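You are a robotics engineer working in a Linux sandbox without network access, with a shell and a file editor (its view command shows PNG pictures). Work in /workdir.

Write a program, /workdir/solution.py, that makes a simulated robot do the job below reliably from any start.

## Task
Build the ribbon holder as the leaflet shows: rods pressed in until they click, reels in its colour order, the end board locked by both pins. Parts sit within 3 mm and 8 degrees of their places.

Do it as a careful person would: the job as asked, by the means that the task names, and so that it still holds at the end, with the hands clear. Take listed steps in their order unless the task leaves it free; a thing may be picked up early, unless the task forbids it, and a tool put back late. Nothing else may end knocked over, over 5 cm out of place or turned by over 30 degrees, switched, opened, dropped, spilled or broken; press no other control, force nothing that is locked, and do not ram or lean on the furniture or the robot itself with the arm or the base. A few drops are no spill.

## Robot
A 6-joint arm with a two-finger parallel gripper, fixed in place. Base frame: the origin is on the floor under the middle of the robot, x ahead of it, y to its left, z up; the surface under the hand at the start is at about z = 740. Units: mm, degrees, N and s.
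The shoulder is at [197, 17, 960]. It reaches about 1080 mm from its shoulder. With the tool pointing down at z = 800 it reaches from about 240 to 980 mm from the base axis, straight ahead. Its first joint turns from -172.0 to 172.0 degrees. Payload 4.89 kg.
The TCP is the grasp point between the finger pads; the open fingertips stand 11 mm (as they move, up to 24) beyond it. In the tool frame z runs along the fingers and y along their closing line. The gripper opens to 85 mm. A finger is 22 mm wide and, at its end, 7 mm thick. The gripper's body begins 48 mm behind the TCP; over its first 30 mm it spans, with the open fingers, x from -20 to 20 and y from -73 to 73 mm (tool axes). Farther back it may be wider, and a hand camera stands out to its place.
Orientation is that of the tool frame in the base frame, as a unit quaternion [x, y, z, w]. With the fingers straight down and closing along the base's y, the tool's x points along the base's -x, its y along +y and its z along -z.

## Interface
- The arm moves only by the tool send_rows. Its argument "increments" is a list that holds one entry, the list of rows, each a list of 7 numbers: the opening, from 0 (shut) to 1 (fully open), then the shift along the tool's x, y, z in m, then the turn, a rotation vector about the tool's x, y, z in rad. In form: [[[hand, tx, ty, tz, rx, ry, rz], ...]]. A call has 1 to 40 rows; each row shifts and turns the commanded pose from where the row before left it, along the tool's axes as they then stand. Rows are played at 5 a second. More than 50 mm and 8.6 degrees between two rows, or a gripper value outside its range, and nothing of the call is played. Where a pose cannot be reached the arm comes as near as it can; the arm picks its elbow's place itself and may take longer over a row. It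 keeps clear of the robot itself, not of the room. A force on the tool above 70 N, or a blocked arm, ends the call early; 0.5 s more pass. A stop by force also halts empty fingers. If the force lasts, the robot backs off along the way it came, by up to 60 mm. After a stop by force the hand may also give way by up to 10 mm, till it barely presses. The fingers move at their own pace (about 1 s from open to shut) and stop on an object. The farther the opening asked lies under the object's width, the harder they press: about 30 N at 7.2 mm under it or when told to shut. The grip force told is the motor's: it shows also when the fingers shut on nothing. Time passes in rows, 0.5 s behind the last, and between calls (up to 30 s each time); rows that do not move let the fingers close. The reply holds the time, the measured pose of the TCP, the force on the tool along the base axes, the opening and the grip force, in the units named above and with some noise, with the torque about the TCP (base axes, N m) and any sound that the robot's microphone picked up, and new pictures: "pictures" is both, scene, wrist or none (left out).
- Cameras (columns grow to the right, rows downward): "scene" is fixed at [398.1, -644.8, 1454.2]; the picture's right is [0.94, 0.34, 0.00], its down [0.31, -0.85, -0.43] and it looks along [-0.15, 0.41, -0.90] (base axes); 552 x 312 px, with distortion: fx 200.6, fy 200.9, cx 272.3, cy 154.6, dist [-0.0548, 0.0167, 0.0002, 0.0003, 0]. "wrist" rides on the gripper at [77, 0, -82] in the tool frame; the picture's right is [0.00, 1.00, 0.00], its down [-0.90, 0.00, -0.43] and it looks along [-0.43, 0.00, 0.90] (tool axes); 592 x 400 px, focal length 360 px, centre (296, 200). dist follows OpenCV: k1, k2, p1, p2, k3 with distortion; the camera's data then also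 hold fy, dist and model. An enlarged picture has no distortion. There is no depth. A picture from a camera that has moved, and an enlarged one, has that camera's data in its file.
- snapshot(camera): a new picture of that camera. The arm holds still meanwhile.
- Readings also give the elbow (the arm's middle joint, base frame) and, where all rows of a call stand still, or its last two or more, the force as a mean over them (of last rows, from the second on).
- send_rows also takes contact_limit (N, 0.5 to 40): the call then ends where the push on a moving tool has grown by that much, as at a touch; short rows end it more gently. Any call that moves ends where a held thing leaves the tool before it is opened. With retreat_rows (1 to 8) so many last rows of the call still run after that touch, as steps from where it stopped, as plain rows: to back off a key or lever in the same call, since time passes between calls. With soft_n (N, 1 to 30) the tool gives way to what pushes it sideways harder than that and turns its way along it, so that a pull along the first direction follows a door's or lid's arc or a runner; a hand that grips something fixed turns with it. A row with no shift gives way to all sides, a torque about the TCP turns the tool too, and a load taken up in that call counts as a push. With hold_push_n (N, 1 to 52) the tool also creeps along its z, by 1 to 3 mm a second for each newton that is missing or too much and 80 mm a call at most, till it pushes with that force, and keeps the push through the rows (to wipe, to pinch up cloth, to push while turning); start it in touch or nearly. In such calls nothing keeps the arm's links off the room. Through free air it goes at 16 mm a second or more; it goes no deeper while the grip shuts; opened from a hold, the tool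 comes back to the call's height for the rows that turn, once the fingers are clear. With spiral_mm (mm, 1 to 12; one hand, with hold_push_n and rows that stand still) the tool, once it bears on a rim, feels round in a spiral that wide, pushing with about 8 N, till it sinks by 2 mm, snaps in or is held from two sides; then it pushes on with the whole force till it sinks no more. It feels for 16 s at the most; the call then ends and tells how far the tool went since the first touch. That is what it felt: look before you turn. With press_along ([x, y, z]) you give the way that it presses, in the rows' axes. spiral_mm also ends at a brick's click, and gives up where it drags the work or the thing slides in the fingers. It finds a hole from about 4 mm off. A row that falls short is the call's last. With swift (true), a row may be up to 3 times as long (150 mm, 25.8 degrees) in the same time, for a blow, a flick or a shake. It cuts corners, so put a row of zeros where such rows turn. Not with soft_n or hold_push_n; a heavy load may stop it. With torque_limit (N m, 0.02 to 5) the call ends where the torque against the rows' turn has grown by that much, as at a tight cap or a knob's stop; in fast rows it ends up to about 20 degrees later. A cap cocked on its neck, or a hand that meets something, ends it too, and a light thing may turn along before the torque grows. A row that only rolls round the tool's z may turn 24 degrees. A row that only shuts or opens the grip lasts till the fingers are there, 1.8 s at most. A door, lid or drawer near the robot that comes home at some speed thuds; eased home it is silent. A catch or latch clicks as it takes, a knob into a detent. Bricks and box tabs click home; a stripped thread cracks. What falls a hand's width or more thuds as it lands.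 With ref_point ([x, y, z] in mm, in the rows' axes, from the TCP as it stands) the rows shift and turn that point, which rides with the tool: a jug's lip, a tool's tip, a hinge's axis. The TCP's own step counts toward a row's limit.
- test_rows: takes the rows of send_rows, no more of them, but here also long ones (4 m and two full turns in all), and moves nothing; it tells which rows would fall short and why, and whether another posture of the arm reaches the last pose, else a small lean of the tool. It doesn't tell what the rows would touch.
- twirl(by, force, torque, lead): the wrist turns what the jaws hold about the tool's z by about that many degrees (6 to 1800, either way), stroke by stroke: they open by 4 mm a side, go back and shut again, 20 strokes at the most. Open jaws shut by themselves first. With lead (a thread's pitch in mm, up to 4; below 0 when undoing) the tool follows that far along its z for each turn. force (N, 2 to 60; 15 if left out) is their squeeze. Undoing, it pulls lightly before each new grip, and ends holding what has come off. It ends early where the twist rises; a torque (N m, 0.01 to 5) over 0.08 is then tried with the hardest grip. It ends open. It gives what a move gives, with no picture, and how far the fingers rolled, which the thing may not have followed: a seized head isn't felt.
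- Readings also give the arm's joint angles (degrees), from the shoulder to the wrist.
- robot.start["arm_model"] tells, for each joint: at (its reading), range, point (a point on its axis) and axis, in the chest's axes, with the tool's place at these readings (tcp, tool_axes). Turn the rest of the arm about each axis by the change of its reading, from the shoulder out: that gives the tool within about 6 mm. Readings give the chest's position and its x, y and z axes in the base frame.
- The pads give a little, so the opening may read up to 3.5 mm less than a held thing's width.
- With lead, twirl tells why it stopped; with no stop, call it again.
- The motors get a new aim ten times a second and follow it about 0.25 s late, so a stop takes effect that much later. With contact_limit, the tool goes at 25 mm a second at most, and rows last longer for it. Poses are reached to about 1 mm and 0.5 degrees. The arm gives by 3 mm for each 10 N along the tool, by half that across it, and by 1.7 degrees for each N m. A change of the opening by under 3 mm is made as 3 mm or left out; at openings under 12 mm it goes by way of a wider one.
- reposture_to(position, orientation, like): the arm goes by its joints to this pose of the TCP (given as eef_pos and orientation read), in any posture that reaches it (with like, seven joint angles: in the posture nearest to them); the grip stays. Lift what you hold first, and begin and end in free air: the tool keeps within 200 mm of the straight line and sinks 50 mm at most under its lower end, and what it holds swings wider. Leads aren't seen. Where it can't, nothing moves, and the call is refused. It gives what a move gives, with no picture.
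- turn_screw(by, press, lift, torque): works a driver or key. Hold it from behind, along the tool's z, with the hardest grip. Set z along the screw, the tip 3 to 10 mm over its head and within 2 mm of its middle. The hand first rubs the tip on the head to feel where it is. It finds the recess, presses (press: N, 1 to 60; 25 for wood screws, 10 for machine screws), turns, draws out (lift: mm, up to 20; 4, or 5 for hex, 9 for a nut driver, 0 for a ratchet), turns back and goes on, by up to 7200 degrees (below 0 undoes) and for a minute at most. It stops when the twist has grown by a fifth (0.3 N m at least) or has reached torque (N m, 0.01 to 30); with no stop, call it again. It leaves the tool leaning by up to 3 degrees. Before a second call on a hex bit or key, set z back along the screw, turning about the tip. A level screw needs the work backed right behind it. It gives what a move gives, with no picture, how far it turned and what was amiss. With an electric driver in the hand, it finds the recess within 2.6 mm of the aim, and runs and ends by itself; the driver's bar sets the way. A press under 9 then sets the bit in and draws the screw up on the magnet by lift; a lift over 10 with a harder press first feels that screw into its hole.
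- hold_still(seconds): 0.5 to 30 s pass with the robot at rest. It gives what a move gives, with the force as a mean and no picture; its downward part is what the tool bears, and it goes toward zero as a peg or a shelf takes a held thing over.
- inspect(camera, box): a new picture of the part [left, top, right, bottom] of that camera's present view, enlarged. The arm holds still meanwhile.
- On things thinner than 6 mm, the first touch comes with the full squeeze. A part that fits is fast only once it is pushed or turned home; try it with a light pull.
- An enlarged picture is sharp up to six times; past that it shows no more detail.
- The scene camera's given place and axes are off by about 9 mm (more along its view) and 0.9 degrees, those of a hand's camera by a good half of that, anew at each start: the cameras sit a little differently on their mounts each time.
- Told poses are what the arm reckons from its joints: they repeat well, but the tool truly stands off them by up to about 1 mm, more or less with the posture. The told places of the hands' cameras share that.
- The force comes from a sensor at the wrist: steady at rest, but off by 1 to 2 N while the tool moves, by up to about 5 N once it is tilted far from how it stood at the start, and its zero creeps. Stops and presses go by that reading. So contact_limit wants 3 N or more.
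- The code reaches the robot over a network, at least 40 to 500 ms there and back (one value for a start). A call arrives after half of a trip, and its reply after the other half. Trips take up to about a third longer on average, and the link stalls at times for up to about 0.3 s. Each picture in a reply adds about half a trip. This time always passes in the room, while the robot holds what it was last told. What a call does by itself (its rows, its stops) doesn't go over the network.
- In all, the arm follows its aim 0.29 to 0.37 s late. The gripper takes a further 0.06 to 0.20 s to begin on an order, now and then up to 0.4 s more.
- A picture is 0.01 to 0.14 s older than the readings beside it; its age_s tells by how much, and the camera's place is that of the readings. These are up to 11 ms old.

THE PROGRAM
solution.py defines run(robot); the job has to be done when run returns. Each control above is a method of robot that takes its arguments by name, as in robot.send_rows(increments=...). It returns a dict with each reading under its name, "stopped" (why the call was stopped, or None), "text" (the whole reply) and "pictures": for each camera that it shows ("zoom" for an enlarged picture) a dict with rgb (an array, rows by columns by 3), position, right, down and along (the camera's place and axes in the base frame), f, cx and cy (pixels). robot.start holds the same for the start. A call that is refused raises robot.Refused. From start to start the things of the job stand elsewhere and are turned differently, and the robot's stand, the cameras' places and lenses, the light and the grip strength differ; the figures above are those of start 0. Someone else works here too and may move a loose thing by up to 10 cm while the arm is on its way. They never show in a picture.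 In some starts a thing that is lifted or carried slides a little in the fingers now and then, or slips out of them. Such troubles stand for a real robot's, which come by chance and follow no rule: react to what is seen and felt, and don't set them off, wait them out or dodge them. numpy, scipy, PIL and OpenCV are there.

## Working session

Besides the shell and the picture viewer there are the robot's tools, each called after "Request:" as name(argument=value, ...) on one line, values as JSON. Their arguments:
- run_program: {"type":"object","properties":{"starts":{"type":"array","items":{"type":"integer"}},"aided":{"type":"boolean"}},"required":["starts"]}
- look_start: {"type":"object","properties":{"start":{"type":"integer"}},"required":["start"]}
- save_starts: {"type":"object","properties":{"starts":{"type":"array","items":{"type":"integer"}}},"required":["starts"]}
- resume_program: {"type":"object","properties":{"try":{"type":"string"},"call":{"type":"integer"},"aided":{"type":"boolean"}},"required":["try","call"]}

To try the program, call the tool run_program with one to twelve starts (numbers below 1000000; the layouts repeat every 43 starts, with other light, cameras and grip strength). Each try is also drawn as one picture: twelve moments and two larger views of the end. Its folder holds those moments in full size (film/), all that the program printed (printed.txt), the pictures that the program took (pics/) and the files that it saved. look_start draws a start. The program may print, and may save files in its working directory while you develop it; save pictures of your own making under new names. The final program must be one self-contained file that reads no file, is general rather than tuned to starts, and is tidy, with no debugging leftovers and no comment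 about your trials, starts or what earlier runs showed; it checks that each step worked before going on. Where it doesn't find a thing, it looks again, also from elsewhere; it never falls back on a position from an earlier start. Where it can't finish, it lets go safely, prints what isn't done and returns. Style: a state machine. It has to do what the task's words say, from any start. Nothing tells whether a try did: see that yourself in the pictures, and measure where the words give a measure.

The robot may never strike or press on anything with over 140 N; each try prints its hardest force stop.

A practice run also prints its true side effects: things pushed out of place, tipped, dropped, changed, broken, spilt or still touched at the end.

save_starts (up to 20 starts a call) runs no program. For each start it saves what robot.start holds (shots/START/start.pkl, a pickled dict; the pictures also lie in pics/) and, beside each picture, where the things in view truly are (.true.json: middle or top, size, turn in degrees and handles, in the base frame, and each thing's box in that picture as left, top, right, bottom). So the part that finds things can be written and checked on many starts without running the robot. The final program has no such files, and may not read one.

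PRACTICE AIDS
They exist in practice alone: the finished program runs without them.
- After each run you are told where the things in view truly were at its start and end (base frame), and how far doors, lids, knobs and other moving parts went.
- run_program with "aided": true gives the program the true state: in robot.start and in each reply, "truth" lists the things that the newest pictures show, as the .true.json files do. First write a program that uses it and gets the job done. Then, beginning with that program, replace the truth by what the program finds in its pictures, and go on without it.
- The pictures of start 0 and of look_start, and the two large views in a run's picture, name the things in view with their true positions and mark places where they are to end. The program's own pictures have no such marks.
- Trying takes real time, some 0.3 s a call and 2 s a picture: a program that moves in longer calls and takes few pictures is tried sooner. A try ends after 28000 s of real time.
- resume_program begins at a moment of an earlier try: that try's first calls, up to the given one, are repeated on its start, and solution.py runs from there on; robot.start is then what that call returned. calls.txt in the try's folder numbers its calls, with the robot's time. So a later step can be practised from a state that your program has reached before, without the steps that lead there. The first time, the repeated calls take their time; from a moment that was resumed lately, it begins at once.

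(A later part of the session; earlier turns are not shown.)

```bash
cd /workdir; cat src/a_geom.py src/b_parts.py src/c_arm.py
```

```text
import cv2
import numpy as np
from scipy.spatial.transform import Rotation

UP = np.array([0.0, 0.0, 1.0])
TABLE_Z = 740.0


# ---------------------------------------------------------------- geometry

def unit(v):
    v = np.asarray(v, float)
    return v / np.maximum(np.linalg.norm(v, axis=-1, keepdims=True), 1e-12)


def turn(rotvec):
    return Rotation.from_rotvec(rotvec).as_matrix()


def rotvec_of(R):
    return Rotation.from_matrix(R).as_rotvec()


def rot_x(deg):
    c, s = np.cos(np.radians(deg)), np.sin(np.radians(deg))
    return np.array([[1, 0, 0], [0, c, -s], [0, s, c]])


def rot_y(deg):
    c, s = np.cos(np.radians(deg)), np.sin(np.radians(deg))
    return np.array([[c, 0, s], [0, 1, 0], [-s, 0, c]])


def rot_z(deg):
    c, s = np.cos(np.radians(deg)), np.sin(np.radians(deg))
    return np.array([[c, -s, 0], [s, c, 0], [0, 0, 1]])


def wrap(deg):
    return (deg + 180.0) % 360.0 - 180.0


def heading(v):
    return np.degrees(np.arctan2(v[1], v[0]))


def angle_between(a, b):
    return np.degrees(np.arccos(np.clip(unit(a) @ unit(b), -1, 1)))


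def grid(*axes):
    return np.stack(np.meshgrid(*axes, indexing="ij"), -1).reshape(-1, len(axes)).astype(float)


class Pose:
    """A rigid frame: origin p and axes R (as columns)."""

    def __init__(self, p=(0, 0, 0), R=None):
        self.p = np.array(p, float)
        self.R = np.eye(3) if R is None else np.array(R, float)

    def __mul__(self, other):
        return Pose(self.p + self.R @ other.p, self.R @ other.R)

    def inv(self):
        return Pose(-self.R.T @ self.p, self.R.T)

    def at(self, points):
        return np.asarray(points, float) @ self.R.T + self.p

    def local(self, points):
        return (np.asarray(points, float) - self.p) @ self.R

    def shifted(self, shift):
        return Pose(self.p + shift, self.R)

    def toward(self, other, share):
        return Pose(self.p + share * (other.p - self.p), self.R @ turn(share * rotvec_of(self.R.T @ other.R)))

    def gap(self, other):
        """Distance and angle to another pose."""
        return np.linalg.norm(other.p - self.p), np.degrees(np.linalg.norm(rotvec_of(self.R.T @ other.R)))


class Box:
    def __init__(self, low, high):
        self.middle, self.half = np.add(high, low) / 2.0, np.subtract(high, low) / 2.0

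    def distance(self, points):
        q = np.abs(points - self.middle) - self.half
        return np.linalg.norm(np.maximum(q, 0), axis=-1) + np.minimum(q.max(-1), 0)

    def corners(self):
        return self.middle + self.half * grid((-1, 1), (-1, 1), (-1, 1))


class Drum:
    """A cylinder round the x axis."""

    def __init__(self, start, end, radius):
        self.middle, self.half, self.radius = (start + end) / 2.0, (end - start) / 2.0, radius

    def distance(self, points):
        a = np.abs(points[..., 0] - self.middle) - self.half
        b = np.hypot(points[..., 1], points[..., 2]) - self.radius
        return np.hypot(np.maximum(a, 0), np.maximum(b, 0)) + np.minimum(np.maximum(a, b), 0)

    def corners(self):
        side, t = grid((-1, 1), np.arange(16) * np.pi / 8).T
        return np.c_[self.middle + side * self.half, self.radius * np.cos(t), self.radius * np.sin(t)]


class Wedge:
    """A convex outline in y and z, drawn out along x to either side."""

    def __init__(self, outline, half):
        self.outline, self.half = np.array(outline, float), half
        self.normals = unit((np.roll(self.outline, -1, 0) - self.outline)[:, ::-1] * (1, -1))

    def distance(self, points):
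        a = np.abs(points[..., 0]) - self.half
        b = (points[..., 1:] @ self.normals.T - (self.outline * self.normals).sum(1)).max(-1)
        return np.hypot(np.maximum(a, 0), np.maximum(b, 0)) + np.minimum(np.maximum(a, b), 0)

    def corners(self):
        return np.array([(x, y, z) for x in (-self.half, self.half) for y, z in self.outline])


class Body:
    """Solids placed in the room."""

    def __init__(self, solids, pose):
        self.solids, self.pose = solids, pose
        corners = pose.at(np.concatenate([solid.corners() for solid in solids]))
        self.low, self.high = corners.min(0) - 1, corners.max(0) + 1

    def distance(self, points):
        points = self.pose.local(points)
        return np.min([solid.distance(points) for solid in self.solids], axis=0)


def distance_to(bodies, points, limit=30.0):
    """The distance of each point to the nearest body, told up to the limit."""
    flat = points.reshape(-1, 3)
    nearest = np.full(len(flat), limit)
    if len(flat):
        low, high = flat.min(0) - limit, flat.max(0) + limit
        for body in bodies:
            if np.all(body.low < high) and np.all(body.high > low):
                near = np.all((flat > body.low - limit) & (flat < body.high + limit), 1)
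                nearest[near] = np.minimum(nearest[near], body.distance(flat[near]))
    return nearest.reshape(points.shape[:-1])


# ---------------------------------------------------------------- the parts
# Holder frame: the origin is on the table under the middle of the upright's inner face,
# x runs along the rods to their free ends and z points up. Round parts lie along their x.

PLATE_TOP, PLATE_END, HALF_WIDTH, UPRIGHT_TOP = 14.0, 156.0, 78.0, 86.0
ROD_Y, ROD_Z, ROD_END = 38.0, 52.0, 124.0
PIN_X, PIN_Y = 127.0, 62.0
BOARD_X = 111.0
BOARD_OUTLINE = np.array([(-78, -36), (78, -36), (78, 16), (72, 30), (58, 36), (-58, 36), (-72, 30), (-78, 16)], float)

# The leaflet's steps 3 to 9: colour, width, side of the holder, middle along the rod.
REELS = (("purple", 34, 1, 17.8), ("orange", 34, 1, 52.4), ("pink", 34, 1, 87.0),
         ("red", 25, -1, 13.5), ("yellow", 25, -1, 39.4), ("green", 25, -1, 65.4), ("blue", 25, -1, 91.4))

SMOOTH, CREASE, RIM = 0, 1, 2


def lathe(profile, creases=(), sides=48):
    """Edges of a turned part, as rows (start, end, normal on either side, outward, kind)."""
    t = np.linspace(0, 2 * np.pi, sides + 1)
    ring = np.c_[0 * t, np.cos(t), np.sin(t)]
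    radial, axis = unit(ring[:-1] + ring[1:]), np.array([1.0, 0, 0])
    normals = [unit((r0 - r1) * axis + (x1 - x0) * radial) for (x0, r0), (x1, r1) in zip(profile, profile[1:])]
    edges = []
    for k, (x, r) in enumerate(profile[:-1]):
        here, there = x * axis + r * ring, profile[k + 1][0] * axis + profile[k + 1][1] * ring
        for i in range(sides):
            n = normals[k][i]
            edges.append((here[i], there[i], normals[k][i - 1], n, n, SMOOTH))
            if k > 0:
                m = normals[k - 1][i]
                edges.append((here[i], here[i + 1], m, n, m + n, CREASE if k in creases else SMOOTH))
    return edges


def prism(outline, start, end, skip=lambda a, b: False):
    """Edges of a board whose outline in y and z is drawn out along x."""
    axis, edges = np.array([1.0, 0, 0]), []
    corners = np.c_[np.zeros(len(outline)), outline]
    sides = np.roll(corners, -1, 0) - corners
    normals = unit(np.cross(sides, axis))
    for i, corner in enumerate(corners):
        n, m = normals[i], normals[i - 1]
        edges.append((corner + start * axis, corner + end * axis, m, n, m + n, CREASE))
        for x, face in ((start, -axis), (end, axis)):
            edges.append((corner + x * axis, corner + sides[i] + x * axis, face, n, face + n, CREASE))
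    return [edge for edge in edges if not skip(edge[0], edge[1])]


def rim(centre, normal, radius, kind=RIM, sides=24):
    """Edges round a hole in a flat face."""
    normal = np.array(normal, float)
    a = np.array([0.0, 1, 0])
    t = np.linspace(0, 2 * np.pi, sides + 1)[:, None]
    ring = radius * (np.cos(t) * a + np.sin(t) * np.cross(normal, a))
    return [(centre + p, centre + q, normal, normal, -p, kind) for p, q in zip(ring, ring[1:])]


def skin(start, end, radius, woven):
    """Spots over a cylinder's faces and wall: points, normals, areas and whether each is ribbon."""
    spots, axis = [], np.array([1.0, 0, 0])
    for t in np.arange(16) * np.pi / 8:
        out = np.array([0, np.cos(t), np.sin(t)])
        for x, side in ((start, -1), (end, 1)):
            spots += [(x * axis + share * radius * out, side * axis, radius / 4, 0) for share in (0.5, 0.85)]
        spots += [(x * axis + 0.95 * radius * out, out, (end - start) / 4, woven) for x in np.linspace(start + 3, end - 3, 4)]
    return [np.array(column) for column in zip(*spots)]


class Shape:
    """What a thing looks like (edges and colour) and the room that it takes (solids)."""

    def __init__(self, kind, colour, edges, solids, skin=None, edge_colour=None):
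        self.kind, self.colour, self.solids, self.skin = kind, colour, solids, skin
        self.edge_colour = edge_colour or colour
        self.start, self.end, self.left, self.right, self.outward, self.style = (
            np.array(column, float) for column in zip(*edges))
        self.corners = np.unique(np.round(np.r_[self.start, self.end], 2), axis=0)
        self.extremes = np.concatenate([solid.corners() for solid in solids])
        self.radius = self.corners[:, 1].max()

    def at(self, pose):
        return Body(self.solids, pose)

    def bottom(self, pose):
        return pose.at(self.extremes)[:, 2].min()


def holder_shape():
    plate = np.array([(-78, 0), (78, 0), (78, PLATE_TOP), (-78, PLATE_TOP)], float)
    edges = prism(plate, 0, PLATE_END, lambda a, b: a[0] == b[0] == 0)
    edges += prism(BOARD_OUTLINE + (0, 50), -18, 0, lambda a, b: a[2] == b[2] == PLATE_TOP)
    for side in (-1, 1):
        edges += rim((PIN_X, side * PIN_Y, PLATE_TOP), UP, 6.05) + rim((0, side * ROD_Y, ROD_Z), (1, 0, 0), 6.7)
    solids = [Box((-18, -78, 0), (PLATE_END, 78, PLATE_TOP)), Box((-18, -78, 0), (0, 78, 66)),
              Box((-18, -70, 0), (0, 70, 80)), Box((-18, -58, 0), (0, 58, UPRIGHT_TOP)),
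              Box((42, -101, 0), (66, 101, 4))]
    return Shape("holder", "white", edges, solids)


def board_shape():
    edges = prism(BOARD_OUTLINE, -6, 6)
    for x, y in grid((-6, 6), (-ROD_Y, ROD_Y)):
        edges += rim((x, y, 2), (np.sign(x), 0, 0), 9.0)
    return Shape("board", "white", edges, [Wedge(BOARD_OUTLINE, 6)])


def reel_shape(colour, width):
    h = width / 2.0
    inner = h - 1.2
    edges = lathe([(-h, 0), (-h, 27), (-inner, 27), (-inner, 26.9)], (1,)) + lathe([(-inner, 25.5), (inner, 25.5)])
    edges += lathe([(inner, 26.9), (inner, 27), (h, 27), (h, 0)], (2,))
    for side in (-1, 1):
        edges += rim((side * h, 0, 0), (side, 0, 0), 9.0, CREASE)
    solids = [Drum(-h, h, 25.5), Drum(-h, -inner, 27), Drum(inner, h, 27)]
    return Shape("reel", colour, edges, solids, skin(-h, h, 27, 1))


def leaflet_shape():
    """A folded card: y points to its back, the printed side leans from its foot to the ridge."""
    outline = np.array([(-96, 0), (96, 0), RIDGE], float)
    return Shape("leaflet", "white", prism(outline, -210, 210), [Wedge(outline, 210)])


RIDGE = (30.0, 265.0)
LEAFLET = leaflet_shape()
HOLDER = holder_shape()
BOARD = board_shape()
ROD = Shape("rod", "pale wood",
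            lathe([(-68.5, 0), (-68.5, 3.3), (-67.3, 4.5), (-55.5, 4.5), (-55.5, 6), (65, 6), (68.5, 4), (68.5, 0)]),
            [Drum(-67.5, -55.5, 4.5), Drum(-55.5, 65, 6), Drum(65, 68.5, 4)])
PIN = Shape("pin", "red",
            lathe([(-10.5, 0), (-10.5, 7.95), (10, 7.95), (11.3, 8.95), (17.2, 8.95), (21.5, 5), (21.5, 0)]),
            [Drum(-21.5, -10.5, 4), Drum(-10.5, 11.3, 7.95), Drum(11.3, 17.2, 8.95), Drum(17.2, 21.5, 5)],
            skin(-10.5, 18, 8, 0), "glossy red")


# ---------------------------------------------------------------- the hand

CAMERA = Pose((77, 0, -82), np.array([[0, 1, 0], [-0.9027, 0, -0.4302], [-0.4302, 0, 0.9027]]).T)
FULL_OPENING = 85.0


def fingertip(opening):
    """How far the fingertips stand beyond the TCP."""
    return np.sqrt(57.5 ** 2 - (opening / 2 - 5.65) ** 2) - 33.0


def finger_pieces(opening):
    """The convex pieces of both fingers, each as two rectangles (half x, y from, y to, z) to loft between."""
    y, z = opening / 2.0, fingertip(opening)
    knuckle_y, knuckle_z = np.interp(opening, (12, 54, 85), (58, 64, 66)), np.interp(opening, (12, 54, 85), (-72, -82, -93))
    link_y, link_z = y + 7 + (6.2 - y) * 0.35, z - 44.5 + (-38.5 - z) * 0.35
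    pieces = [((11, y, y + 7.5, z), (11, y, y + 7.5, z - 38)),
              ((7.5, y + 7, y + 13.5, z - 6), (12, y + 1, y + 26, z - 38)),
              ((13.5, y + 1, y + 27, z - 38), (13.5, y + 1, y + 31, z - 52)),
              ((13.5, y + 1, y + 14, z - 40), (17.5, link_y - 8, link_y + 8, link_z)),
              ((17.5, link_y - 8, link_y + 8, link_z), (19.5, 6, 21, -88)),
              ((13.5, y + 17, y + 32, z - 50), (14, knuckle_y - 8, knuckle_y + 7, knuckle_z - 5))]
    return pieces + [tuple((h, -b, -a, z) for h, a, b, z in piece) for piece in pieces]


def loft(piece, counts):
    """Points through a lofted piece."""
    s, t, u = grid(*(np.linspace(0, 1, n) for n in counts)).T
    half, low, high, z = np.outer(piece[0], 1 - u) + np.outer(piece[1], u)
    return np.c_[half * (2 * s - 1), low + (high - low) * t, z]


def hand_points(opening):
    """Points over the fingers, palm, camera and wrist, in the tool frame."""
    points = [loft(piece, (4, 2, 9) if k % 6 < 2 else (4, 2, 5)) for k, piece in enumerate(finger_pieces(opening))]
    points.append(loft(((15, -20, 20, -49), (19, -44, 44, -90)), (3, 6, 4)))
    points.append(grid((-59, -47, -35), (-18, 0, 18), (-86, -108, -130)))
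    points.append(grid((-15, 0, 15), (-16, 0, 16), (0, -14, -28)) @ rot_y(-25.5).T + (77, 0, -84))
    t = np.radians(np.arange(0, 360, 20))
    for radius, z in ((38, -100), (39, -125), (46, -150), (48, -180), (62, -205), (62, -245), (62, -295)):
        points.append(np.c_[radius * np.cos(t), radius * np.sin(t), z + 0 * t])
    return np.concatenate(points)


def hand_down(yaw, pitch=0.0):
    """Tool axes with the fingers down and the camera facing the heading yaw; a pitch lowers the camera."""
    return rot_z(yaw) @ np.diag([-1.0, 1, -1]) @ rot_y(-pitch)


# ---------------------------------------------------------------- the arm

class Kinematics:
    """Tells from the arm's model whether, and with which joint angles, a pose is reached."""

    JOINTS = [0, 1, 3, 4, 5, 6]
    SPARE = np.array([[4, 4, 14, 6, 8, 4], [4, 4, 5, 6, 8, 4]])

    def __init__(self, start):
        model = start["arm_model"]
        chest = Pose(start["chest position"], np.array(start["chest axes"], float).T)
        self.at = np.array(model["at"], float)[self.JOINTS]
        self.points = chest.at(np.array(model["point"], float)[self.JOINTS])
        self.axes = unit(np.array(model["axis"], float)[self.JOINTS] @ chest.R.T)
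        self.tool = chest * Pose(model["tcp"], np.array(model["tool_axes"], float).T)
        low, high = np.array(model["range"], float)[self.JOINTS].T
        self.low, self.high = low + self.SPARE[0], high - self.SPARE[1]
        self.centre = self.points[0] * (1, 1, 0)

    def forward(self, angles):
        R, p, points, axes = np.eye(3), np.zeros(3), [], []
        for point, axis, step in zip(self.points, self.axes, turn(self.axes * np.radians(angles - self.at)[:, None])):
            points.append(R @ point + p)
            axes.append(R @ axis)
            R, p = R @ step, p + R @ (point - step @ point)
        return Pose(p, R) * self.tool, np.array(points), np.array(axes)

    def solve(self, goal):
        """Joint angles for a tool pose, in the arm's usual posture, or None where it is out of reach."""
        swing = wrap(heading(goal.p - self.centre) - heading(self.tool.p - self.centre))
        roll = heading(goal.R[:, 1]) - heading(self.tool.R[:, 1])
        angles = self.at + (swing, 0, 0, 0, 0, swing - roll)
        for _ in range(20):
            pose, points, axes = self.forward(angles)
            error = np.r_[goal.p - pose.p, 300 * rotvec_of(goal.R @ pose.R.T)]
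            if np.linalg.norm(error) < 1.0:
                angles[[0, 5]] = wrap(angles[[0, 5]])
                return angles if np.all((angles >= self.low) & (angles <= self.high)) else None
            J = np.c_[np.cross(axes, pose.p - points), 300 * axes].T
            step = np.degrees(np.linalg.solve(J.T @ J + 25 * np.eye(6), J.T @ error))
            angles += step * min(1.0, 20.0 / np.abs(step).max())
        return None

    def links(self, angles):
        """Points along the middle of the forearm and the wrist."""
        elbow, first, second, third = self.forward(angles)[1][2:]
        return np.r_[np.linspace(elbow, first, 8), np.linspace(first, second, 4), np.linspace(second, third, 3)]


class Bumped(Exception):
    """A move through free air ended early."""


class Slipped(Exception):
    """The held part has left the fingers."""


class Arm:
    """Turns poses into rows and keeps track of the commanded pose."""

    def __init__(self, robot):
        self.robot = robot
        self.kinematics = Kinematics(robot.start)
        self.read(robot.start)
        self.aim, self.agreed = self.pose, 1
        self.opening = min(self.width, FULL_OPENING)
        self.held_width = None

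    def read(self, reply):
        self.reply = reply
        self.pose = Pose(reply["eef_pos"], Rotation.from_quat(reply["orientation"]).as_matrix())
        self.width = float(reply["gripper_width"])
        self.force = np.array(reply["ft_force"], float)
        self.stopped = reply.get("stopped")
        self.heard = " ".join(line for line in reply["text"].splitlines() if line.startswith("heard"))

    def steps(self, start, goal, pace):
        distance, angle = start.gap(goal)
        count = int(np.ceil(max(distance / pace, angle / 7.5, 1e-6)))
        return [start.toward(goal, (k + 1) / count) for k in range(count)]

    def rows(self, poses):
        rows = [np.r_[self.opening / FULL_OPENING, here.local(there.p) / 1000, rotvec_of(here.R.T @ there.R)]
                for here, there in zip([self.aim] + poses, poses)]
        return [np.round(rows, 7).tolist()]

    def allows(self, poses):
        """Asks the robot whether it can follow the poses without meeting itself."""
        poses = [pose for before, pose in zip([None] + poses, poses) if pose is not before]
        poses = [poses[k] for k in np.unique(np.linspace(len(poses) - 1, 0, 40).round().astype(int))]
        try:
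            return not self.robot.test_rows(increments=self.rows(poses)).get("would fall short")
        except self.robot.Refused:
            return False

    def play(self, poses, rest=0, pictures="none", **options):
        """Sends one row for each pose. Returns False where the robot stopped early."""
        poses = list(poses) + [poses[-1]] * rest
        for first in range(0, len(poses), 40):
            batch, last = poses[first:first + 40], first + 40 >= len(poses)
            self.read(self.robot.send_rows(increments=self.rows(batch), pictures=pictures if last else "none", **options))
            short = self.stopped or "out of reach" in self.reply["text"]
            self.aim, self.agreed = (self.pose, 1) if short else (batch[-1], self.agreed)
            if self.held_width is not None and self.width < self.held_width - 5.5:
                self.held_width = None
                raise Slipped()
            if short:
                return False
        return True

    def glide(self, poses, rest=0, pictures="none"):
        """Goes through free air."""
        if not self.play(poses, rest, pictures):
            raise Bumped()
        self.agreed += 1
        distance, angle = self.aim.gap(self.pose)
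        self.aim = self.aim.toward(self.pose, 1.0 if distance > 3 or angle > 2 else max(1.0 / self.agreed, 0.2))

    def move(self, *waypoints, pace=20.0, rest=0, pictures="none"):
        """Goes through free air along straight lines, pausing at the corners."""
        poses, here = [], self.aim
        for goal in waypoints:
            poses += [here] * (2 if poses else 0) + self.steps(here, goal, pace)
            here = goal
        self.glide(poses, rest, pictures)

    def trim(self, goal):
        """Goes to goal and makes up for what the arm then stands off it."""
        self.move(goal, rest=1)
        for _ in range(2):
            distance, angle = self.pose.gap(goal)
            if distance > 0.4 or angle > 0.35:
                self.aim, self.agreed = self.pose, 1
                self.move(goal, rest=1)

    def swing(self, start, goal, pace):
        """Poses from start to goal that pass round the base and turn the hand the way its joint allows."""
        centre = self.kinematics.centre
        a, b = start.p - centre, goal.p - centre
        sweep = wrap(heading(b) - heading(a))
        yaw = wrap(heading(goal.R[:, 1]) - heading(start.R[:, 1]))
        first, last = self.kinematics.solve(start), self.kinematics.solve(goal)
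        if first is not None and last is not None:
            allowed = (last[0] - first[0]) - (last[5] - first[5])
            yaw = allowed + wrap(yaw - allowed)
        level = Pose(goal.p, rot_z(-yaw) @ goal.R)
        distance, tilt = start.gap(level)
        round_base = np.hypot(*(a + b)[:2]) / 2 < 380 and abs(sweep) > 30
        if round_base:
            distance += np.radians(abs(sweep)) * np.hypot(*b[:2]) / 2
        count = int(np.ceil(max(distance / pace, np.hypot(tilt, yaw) / 7.5, 1e-6)))
        poses = []
        for share in np.arange(1, count + 1) / count:
            pose = start.toward(level, share)
            if round_base:
                pose.p = centre + rot_z(sweep * share) @ (a + share * (rot_z(-sweep) @ b - a))
            poses.append(Pose(pose.p, rot_z(yaw * share) @ pose.R))
        return poses

    def feel(self, goal, limit, pace=5.0, pictures="none", **options):
        """Goes slowly straight to goal. Returns False where it met something first."""
        start = self.aim
        if self.play(self.steps(start, goal, pace), 1, pictures, contact_limit=limit, **options):
            return True
        if "on the row's line" in (self.stopped or ""):
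            way = goal.p - start.p
            self.aim = start.toward(goal, (self.pose.p - start.p) @ way / max(way @ way, 1e-6))
        return False

    def grip(self, opening, pictures="none"):
        self.opening, self.held_width = float(np.clip(opening, 0, FULL_OPENING)), None
        self.play([self.aim], 1, pictures)
```

```bash
cd /workdir; cat src/d_sight.py
```

```text
# ---------------------------------------------------------------- pictures

class Lens:
    """What is learnt about the hand camera: how it really sits, and its colour cast."""

    def __init__(self):
        self.mount = Pose()
        self.balance = np.ones(3, np.float32)


class Shot:
    """One picture of the hand camera."""

    def __init__(self, picture, tool, opening, lens):
        self.lens, self.tool, self.opening = lens, tool, opening
        U, _, V = np.linalg.svd(np.array([picture[name] for name in ("right", "down", "along")], float).T)
        self.told = Pose(tool.at(CAMERA.p), U @ V)
        self.f, self.centre = picture["f"], np.array([picture["cx"], picture["cy"]]) - 0.5
        self.rgb = cv2.GaussianBlur(np.asarray(picture["rgb"], np.float32), (0, 0), 0.8)
        self.size = np.array(self.rgb.shape[1::-1])
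        self.colours = {}
        self.open_view = np.ones(self.rgb.shape[:2], np.uint8)
        for piece in finger_pieces(opening):
            hull = cv2.convexHull(np.clip(self.project(tool.at(loft(piece, (2, 2, 2)))), -5000, 5000).astype(np.int32))
            cv2.fillConvexPoly(self.open_view, hull, 0)
        self.open_view = cv2.erode(self.open_view, np.ones((5, 5), np.uint8))

    @property
    def camera(self):
        return self.told * self.lens.mount

    def project(self, points):
        q = self.camera.local(points)
        return self.f * q[..., :2] / np.maximum(q[..., 2:], 1.0) + self.centre

    def rays(self, pixels):
        flat = (np.asarray(pixels, float) - self.centre) / self.f
        return np.concatenate([flat, np.ones_like(flat[..., :1])], -1) @ self.camera.R.T

    def on_level(self, pixels, z):
        rays, eye = self.rays(pixels), self.camera.p
        return eye + rays * (z - eye[2]) / np.minimum(rays[..., 2:], -1e-3)

    def scale(self, point):
        """Pixels to a millimetre at that point."""
        return self.f / max(self.camera.local(point)[2], 1.0)

    def sample(self, image, pixels):
        pixels = np.asarray(pixels, np.float32)
        flat = pixels.reshape(len(pixels), -1, 2)
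        values = cv2.remap(image, flat[..., 0], flat[..., 1], cv2.INTER_LINEAR, borderMode=cv2.BORDER_REPLICATE)
        return values.reshape(pixels.shape[:-1] + image.shape[2:])

    def shows(self, pixels, border=3):
        inside = np.all((pixels > border) & (pixels < self.size - 1 - border), -1)
        column, row = np.clip(np.round(pixels), 0, self.size - 1).astype(int).T
        return inside & (self.open_view[row, column] > 0)

    def colour(self, name):
        """How much each pixel is of that colour, from 0 to 1."""
        if name not in self.colours:
            hue, saturation, value = cv2.split(cv2.cvtColor(self.rgb * self.lens.balance, cv2.COLOR_RGB2HSV))
            self.colours[name] = likeness(name, hue, saturation, value).astype(np.float32)
        return self.colours[name]


def ramp(values, low, high):
    return np.clip((values - low) / (high - low), 0, 1)


# colour: middle hue, half range of the hue, least saturation
HUES = {"purple": (270, 22, 0.32), "orange": (18, 6.5, 0.66), "pink": (335, 13, 0.32), "red": (358, 10, 0.52),
        "yellow": (43, 7, 0.7), "green": (135, 35, 0.28), "blue": (224, 20, 0.35), "wood": (32, 12, 0.2),
        "glossy red": (0, 17, 0.22)}


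def likeness(name, hue, saturation, value):
    if name == "white":
        return ramp(saturation, 0.34, 0.22) * ramp(value, 50, 90)
    if name == "bright white":
        return ramp(saturation, 0.17, 0.1) * ramp(value, 80, 110)
    if name == "pale wood":
        return 2.5 * np.log(value + 10) + 3 * likeness("wood", hue, saturation, value)
    middle, half, least = HUES[name]
    return (ramp(np.abs(wrap(hue - middle)), half + 3, half - 3) * ramp(saturation, least - 0.08, least + 0.08)
            * ramp(value, 14, 30))


# ---------------------------------------------------------------- fitting a shape to pictures

class Matches:
    """Points of a shape (in its own frame) and the picture lines that they should lie on."""

    def __init__(self, shot, points, normals, targets, weights):
        self.shot, self.points, self.normals, self.targets, self.weights = shot, points, normals, targets, weights


def visible_edges(shot, shape, pose, others=(), count=180):
    """Evenly spread points of the edges that the shot shows: points, pixels, outward normals, is outline."""
    eye = pose.local(shot.camera.p)
    sight = unit(eye - shape.start)
    left, right = (shape.left * sight).sum(1), (shape.right * sight).sum(1)
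    facing = np.minimum(left, right)
    outline = ((left * right <= 0) & (left != right)) | ((shape.style == RIM) & (facing > 0.25))
    chosen = np.flatnonzero(outline | ((shape.style == CREASE) & (facing > 0.15)))
    along = shot.project(pose.at(shape.end[chosen])) - shot.project(pose.at(shape.start[chosen]))
    lengths = np.minimum(np.linalg.norm(along, axis=1), 600) * np.where(shape.style[chosen] == RIM, 2.5, 1) + 1e-6
    ends = np.cumsum(lengths)
    marks = (np.arange(count) + 0.5) / count * ends[-1]
    k = np.searchsorted(ends, marks)
    edge, share = chosen[k], 1 - (ends[k] - marks) / lengths[k]
    points = shape.start[edge] + share[:, None] * (shape.end[edge] - shape.start[edge])
    world = pose.at(points)
    pixels, normals = shot.project(world), unit(along[k][:, ::-1] * (1, -1))
    outward = shot.project(pose.at(points + 0.2 * unit(shape.outward[edge]))) - pixels
    normals *= np.where((outward * normals).sum(1) < 0, -1, 1)[:, None]
    depths = np.r_[1.5, 3, 5, np.arange(8, 110, 5.0)]
    to_eye = unit(shot.camera.p - world)[:, None] * depths[:, None]
    clear = distance_to([shape.at(pose), *others], world[:, None] + to_eye, 1.0).min(1) > -0.25
    backed = (shape.style[edge] == SMOOTH) & (shape.at(pose).distance(world[:, None] - to_eye[:, :8]).min(1) < -0.6)
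    keep = clear & ~backed & shot.shows(pixels)
    return points[keep], pixels[keep], normals[keep], outline[edge][keep]


def find_edges(shot, colour, pixels, normals, outline, reach):
    """Offsets along the normals to the likeliest edges, and how plain each is (0 to 1)."""
    offsets = np.arange(-reach - 2.5, reach + 2.51, 0.5)
    lines = pixels[:, None] + normals[:, None] * offsets[:, None]
    rgb, member = shot.sample(shot.rgb, lines), shot.sample(shot.colour(colour), lines)
    slope = np.linalg.norm(rgb[:, 2:] - rgb[:, :-2], axis=2)[:, 3:-3] / np.sqrt(rgb[:, 4:-4].mean(2) / 128 + 0.1)
    drop = np.clip(member[:, :-8] - member[:, 8:], -0.2, 1)
    fitting = np.where(outline[:, None], 0.25 + 0.75 * drop, 0.6)
    peak = (slope[:, 1:-1] >= slope[:, :-2]) & (slope[:, 1:-1] > slope[:, 2:])
    offsets = offsets[5:-5]
    score = np.minimum(slope, 40 + slope / 5)[:, 1:-1] * fitting[:, 1:-1] * np.exp(-0.5 * (offsets / reach) ** 2) * peak
    rows, k = np.arange(len(pixels)), score.argmax(1)
    a, b, c = slope[rows, k], slope[rows, k + 1], slope[rows, k + 2]
    found = offsets[k] + 0.25 * np.clip((a - c) / np.minimum(a - 2 * b + c, -1e-6), -1, 1)
    return found, ramp(b, 3, 9) * (score[rows, k] > 0) * np.clip(2 * fitting[rows, k + 1], 0.1, 1)


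def match_edges(shot, shape, pose, others, reach):
    points, pixels, normals, outline = visible_edges(shot, shape, pose, others)
    if not len(points):
        return Matches(shot, points, normals, pixels, np.zeros(0))
    offsets, plain = find_edges(shot, shape.edge_colour, pixels, normals, outline, reach)
    return Matches(shot, points, normals, pixels + normals * offsets[:, None], plain * np.where(outline, 1, 0.5))


class Guess:
    """A pose with how far it may be off: shifts (mm) along and turns (degrees) about the axes of basis."""

    def __init__(self, pose, shifts, turns, basis=np.eye(3)):
        self.pose, self.basis = pose, basis
        self.spread = np.r_[shifts, np.radians(turns)]


MOUNT_SPREAD = np.r_[7, 7, 7, np.radians([0.8, 0.8, 0.8])]


def improve(pose, guess, matches, slack, lens=None):
    """One robust least squares step on the pose and, with lens, on the camera's mount."""
    size = 6 if lens is None else 12
    off = np.r_[(pose.p - guess.pose.p) @ guess.basis, rotvec_of(pose.R @ guess.pose.R.T) @ guess.basis]
    spread = guess.spread
    if lens is not None:
        off, spread = np.r_[off, lens.mount.p, rotvec_of(lens.mount.R)], np.r_[spread, MOUNT_SPREAD]
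    H, g = np.diag(1 / spread ** 2), off / spread ** 2
    for m in matches:
        camera, world = m.shot.camera, pose.at(m.points)
        q = camera.local(world)
        miss = ((m.shot.project(world) - m.targets) * m.normals).sum(1)
        pull = m.shot.f / q[:, 2:] * np.c_[m.normals, -(m.normals * q[:, :2]).sum(1) / q[:, 2]]
        in_room = pull @ camera.R.T
        J = np.c_[in_room @ guess.basis, np.cross(world - pose.p, in_room) @ guess.basis, -pull, np.cross(pull, q)][:, :size]
        weights = m.weights / (1 + (miss / slack) ** 2) / slack ** 2 * min(1.0, 60.0 / max(len(miss), 1))
        H, g = H + (J.T * weights) @ J, g + (J.T * weights) @ miss
    step = -np.linalg.solve(H, g)
    if lens is not None:
        lens.mount = lens.mount * Pose(step[6:9], turn(step[9:]))
    return Pose(pose.p + guess.basis @ step[:3], turn(guess.basis @ step[3:6]) @ pose.R)


def fit_edges(shots, shape, guess, reaches, others=(), start=None, lens=None):
    """Draws the shape's edges on to those in the shots, searching less far each round."""
    pose = guess.pose if start is None else start
    for reach in reaches:
        matches = [match_edges(shot, shape, pose, others, reach) for shot in shots]
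        for slack in (reach / 2, reach / 4, reach / 5):
            pose = improve(pose, guess, matches, max(slack, 0.4), lens)
    return pose


def support(shot, shape, pose, others=(), within=1.3):
    """The share of the shape's visible outline that the shot bears out, and the share that is in view."""
    _, pixels, normals, outline = visible_edges(shot, shape, pose, others)
    if outline.sum() < 8:
        return 0.0, 0.0
    offsets, plain = find_edges(shot, shape.edge_colour, pixels[outline], normals[outline], outline[outline], 2.5)
    return float(np.mean(plain * (np.abs(offsets) < within))), len(pixels) / 180.0


# ---------------------------------------------------------------- finding the holder

def dark_spots(shot, level):
    """Places on a level where the picture shows a dark spot of a pin hole's size on white."""
    grey = shot.rgb.mean(2)
    width = int(18 * shot.f / (shot.camera.p[2] - level)) | 1
    around = cv2.morphologyEx(grey, cv2.MORPH_CLOSE, cv2.getStructuringElement(cv2.MORPH_ELLIPSE, (width, width)))
    _, _, stats, middles = cv2.connectedComponentsWithStats(((grey < 0.55 * around) & (around > 80)).astype(np.uint8))
    ring = 11 * np.c_[np.cos(np.arange(12) * np.pi / 6), np.sin(np.arange(12) * np.pi / 6), np.zeros(12)]
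    spots = []
    for (_, _, w, h, area), middle in zip(stats[1:], middles[1:]):
        spot = shot.on_level(middle, level)
        across = 12 * shot.scale(spot)
        if 0.5 * across < max(w, h) < 1.5 * across and area > 0.45 * w * h:
            if shot.sample(shot.colour("white"), shot.project(spot + ring)).mean() > 0.7:
                spots.append(spot)
    return spots


def find_holder(shot):
    """The holder's pose from its two pin holes and its white plate, or None."""
    spots = dark_spots(shot, TABLE_Z + PLATE_TOP)
    inside = grid(np.arange(70, 150, 10), np.arange(-48, 49, 12), [PLATE_TOP])
    outside = np.r_[grid(np.arange(90, 150, 10), (-96, 96), [0]), grid([170], np.arange(-60, 61, 15), [0])]
    best, best_support = None, 0.55
    for a in spots:
        for b in spots:
            if abs(np.linalg.norm(a - b) - 2 * PIN_Y) > 9:
                continue
            R = rot_z(heading(a - b) - 90)
            pose = Pose((a + b) / 2 - R @ (PIN_X, 0, PLATE_TOP), R)
            white = [shot.sample(shot.colour("white"), shot.project(pose.at(points))).mean() for points in (inside, outside)]
            if white[0] > 0.75 and white[1] < 0.5:
                pose = fit_edges([shot], HOLDER, Guess(pose, (8, 8, 8), (0.5, 0.5, 4)), (6, 4, 3, 2))
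                share, _ = support(shot, HOLDER, pose)
                if share > best_support:
                    best, best_support = pose, share
    return best


def reel_bearing(picture, centre):
    """The heading, from the arm's base, at which the room camera sees most purple and pink, or None."""
    rgb = cv2.GaussianBlur(np.asarray(picture["rgb"], np.float32), (0, 0), 0.8)
    hue, saturation, value = cv2.split(cv2.cvtColor(rgb, cv2.COLOR_RGB2HSV))
    rows, columns = np.nonzero((hue > 250) & (hue < 340) & (saturation > 0.3) & (value > 50))
    rays = (np.outer((columns - picture["cx"]) / picture["f"], picture["right"])
            + np.outer((rows - picture["cy"]) / picture["f"], picture["down"]) + picture["along"])
    rays = rays[rays[:, 2] < -0.1]
    points = picture["position"] + rays * (TABLE_Z + 40 - picture["position"][2]) / rays[:, 2:] - centre
    points = points[np.hypot(points[:, 0], points[:, 1]) < 1100]
    return float(np.median(heading(points.T))) if len(points) > 5 else None


def white_balance(shots, holder):
    """Gains that make the holder's plate grey."""
    plate = holder.at(grid(np.arange(40, 150, 10), np.arange(-48, 49, 12), [PLATE_TOP]))
    seen = np.concatenate([shot.sample(shot.rgb, shot.project(plate))[shot.shows(shot.project(plate))] for shot in shots])
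    seen = seen[np.argsort(seen.max(1))[:len(seen) // 2]]
    return np.median(seen.mean(1, keepdims=True) / seen, axis=0).astype(np.float32)
```

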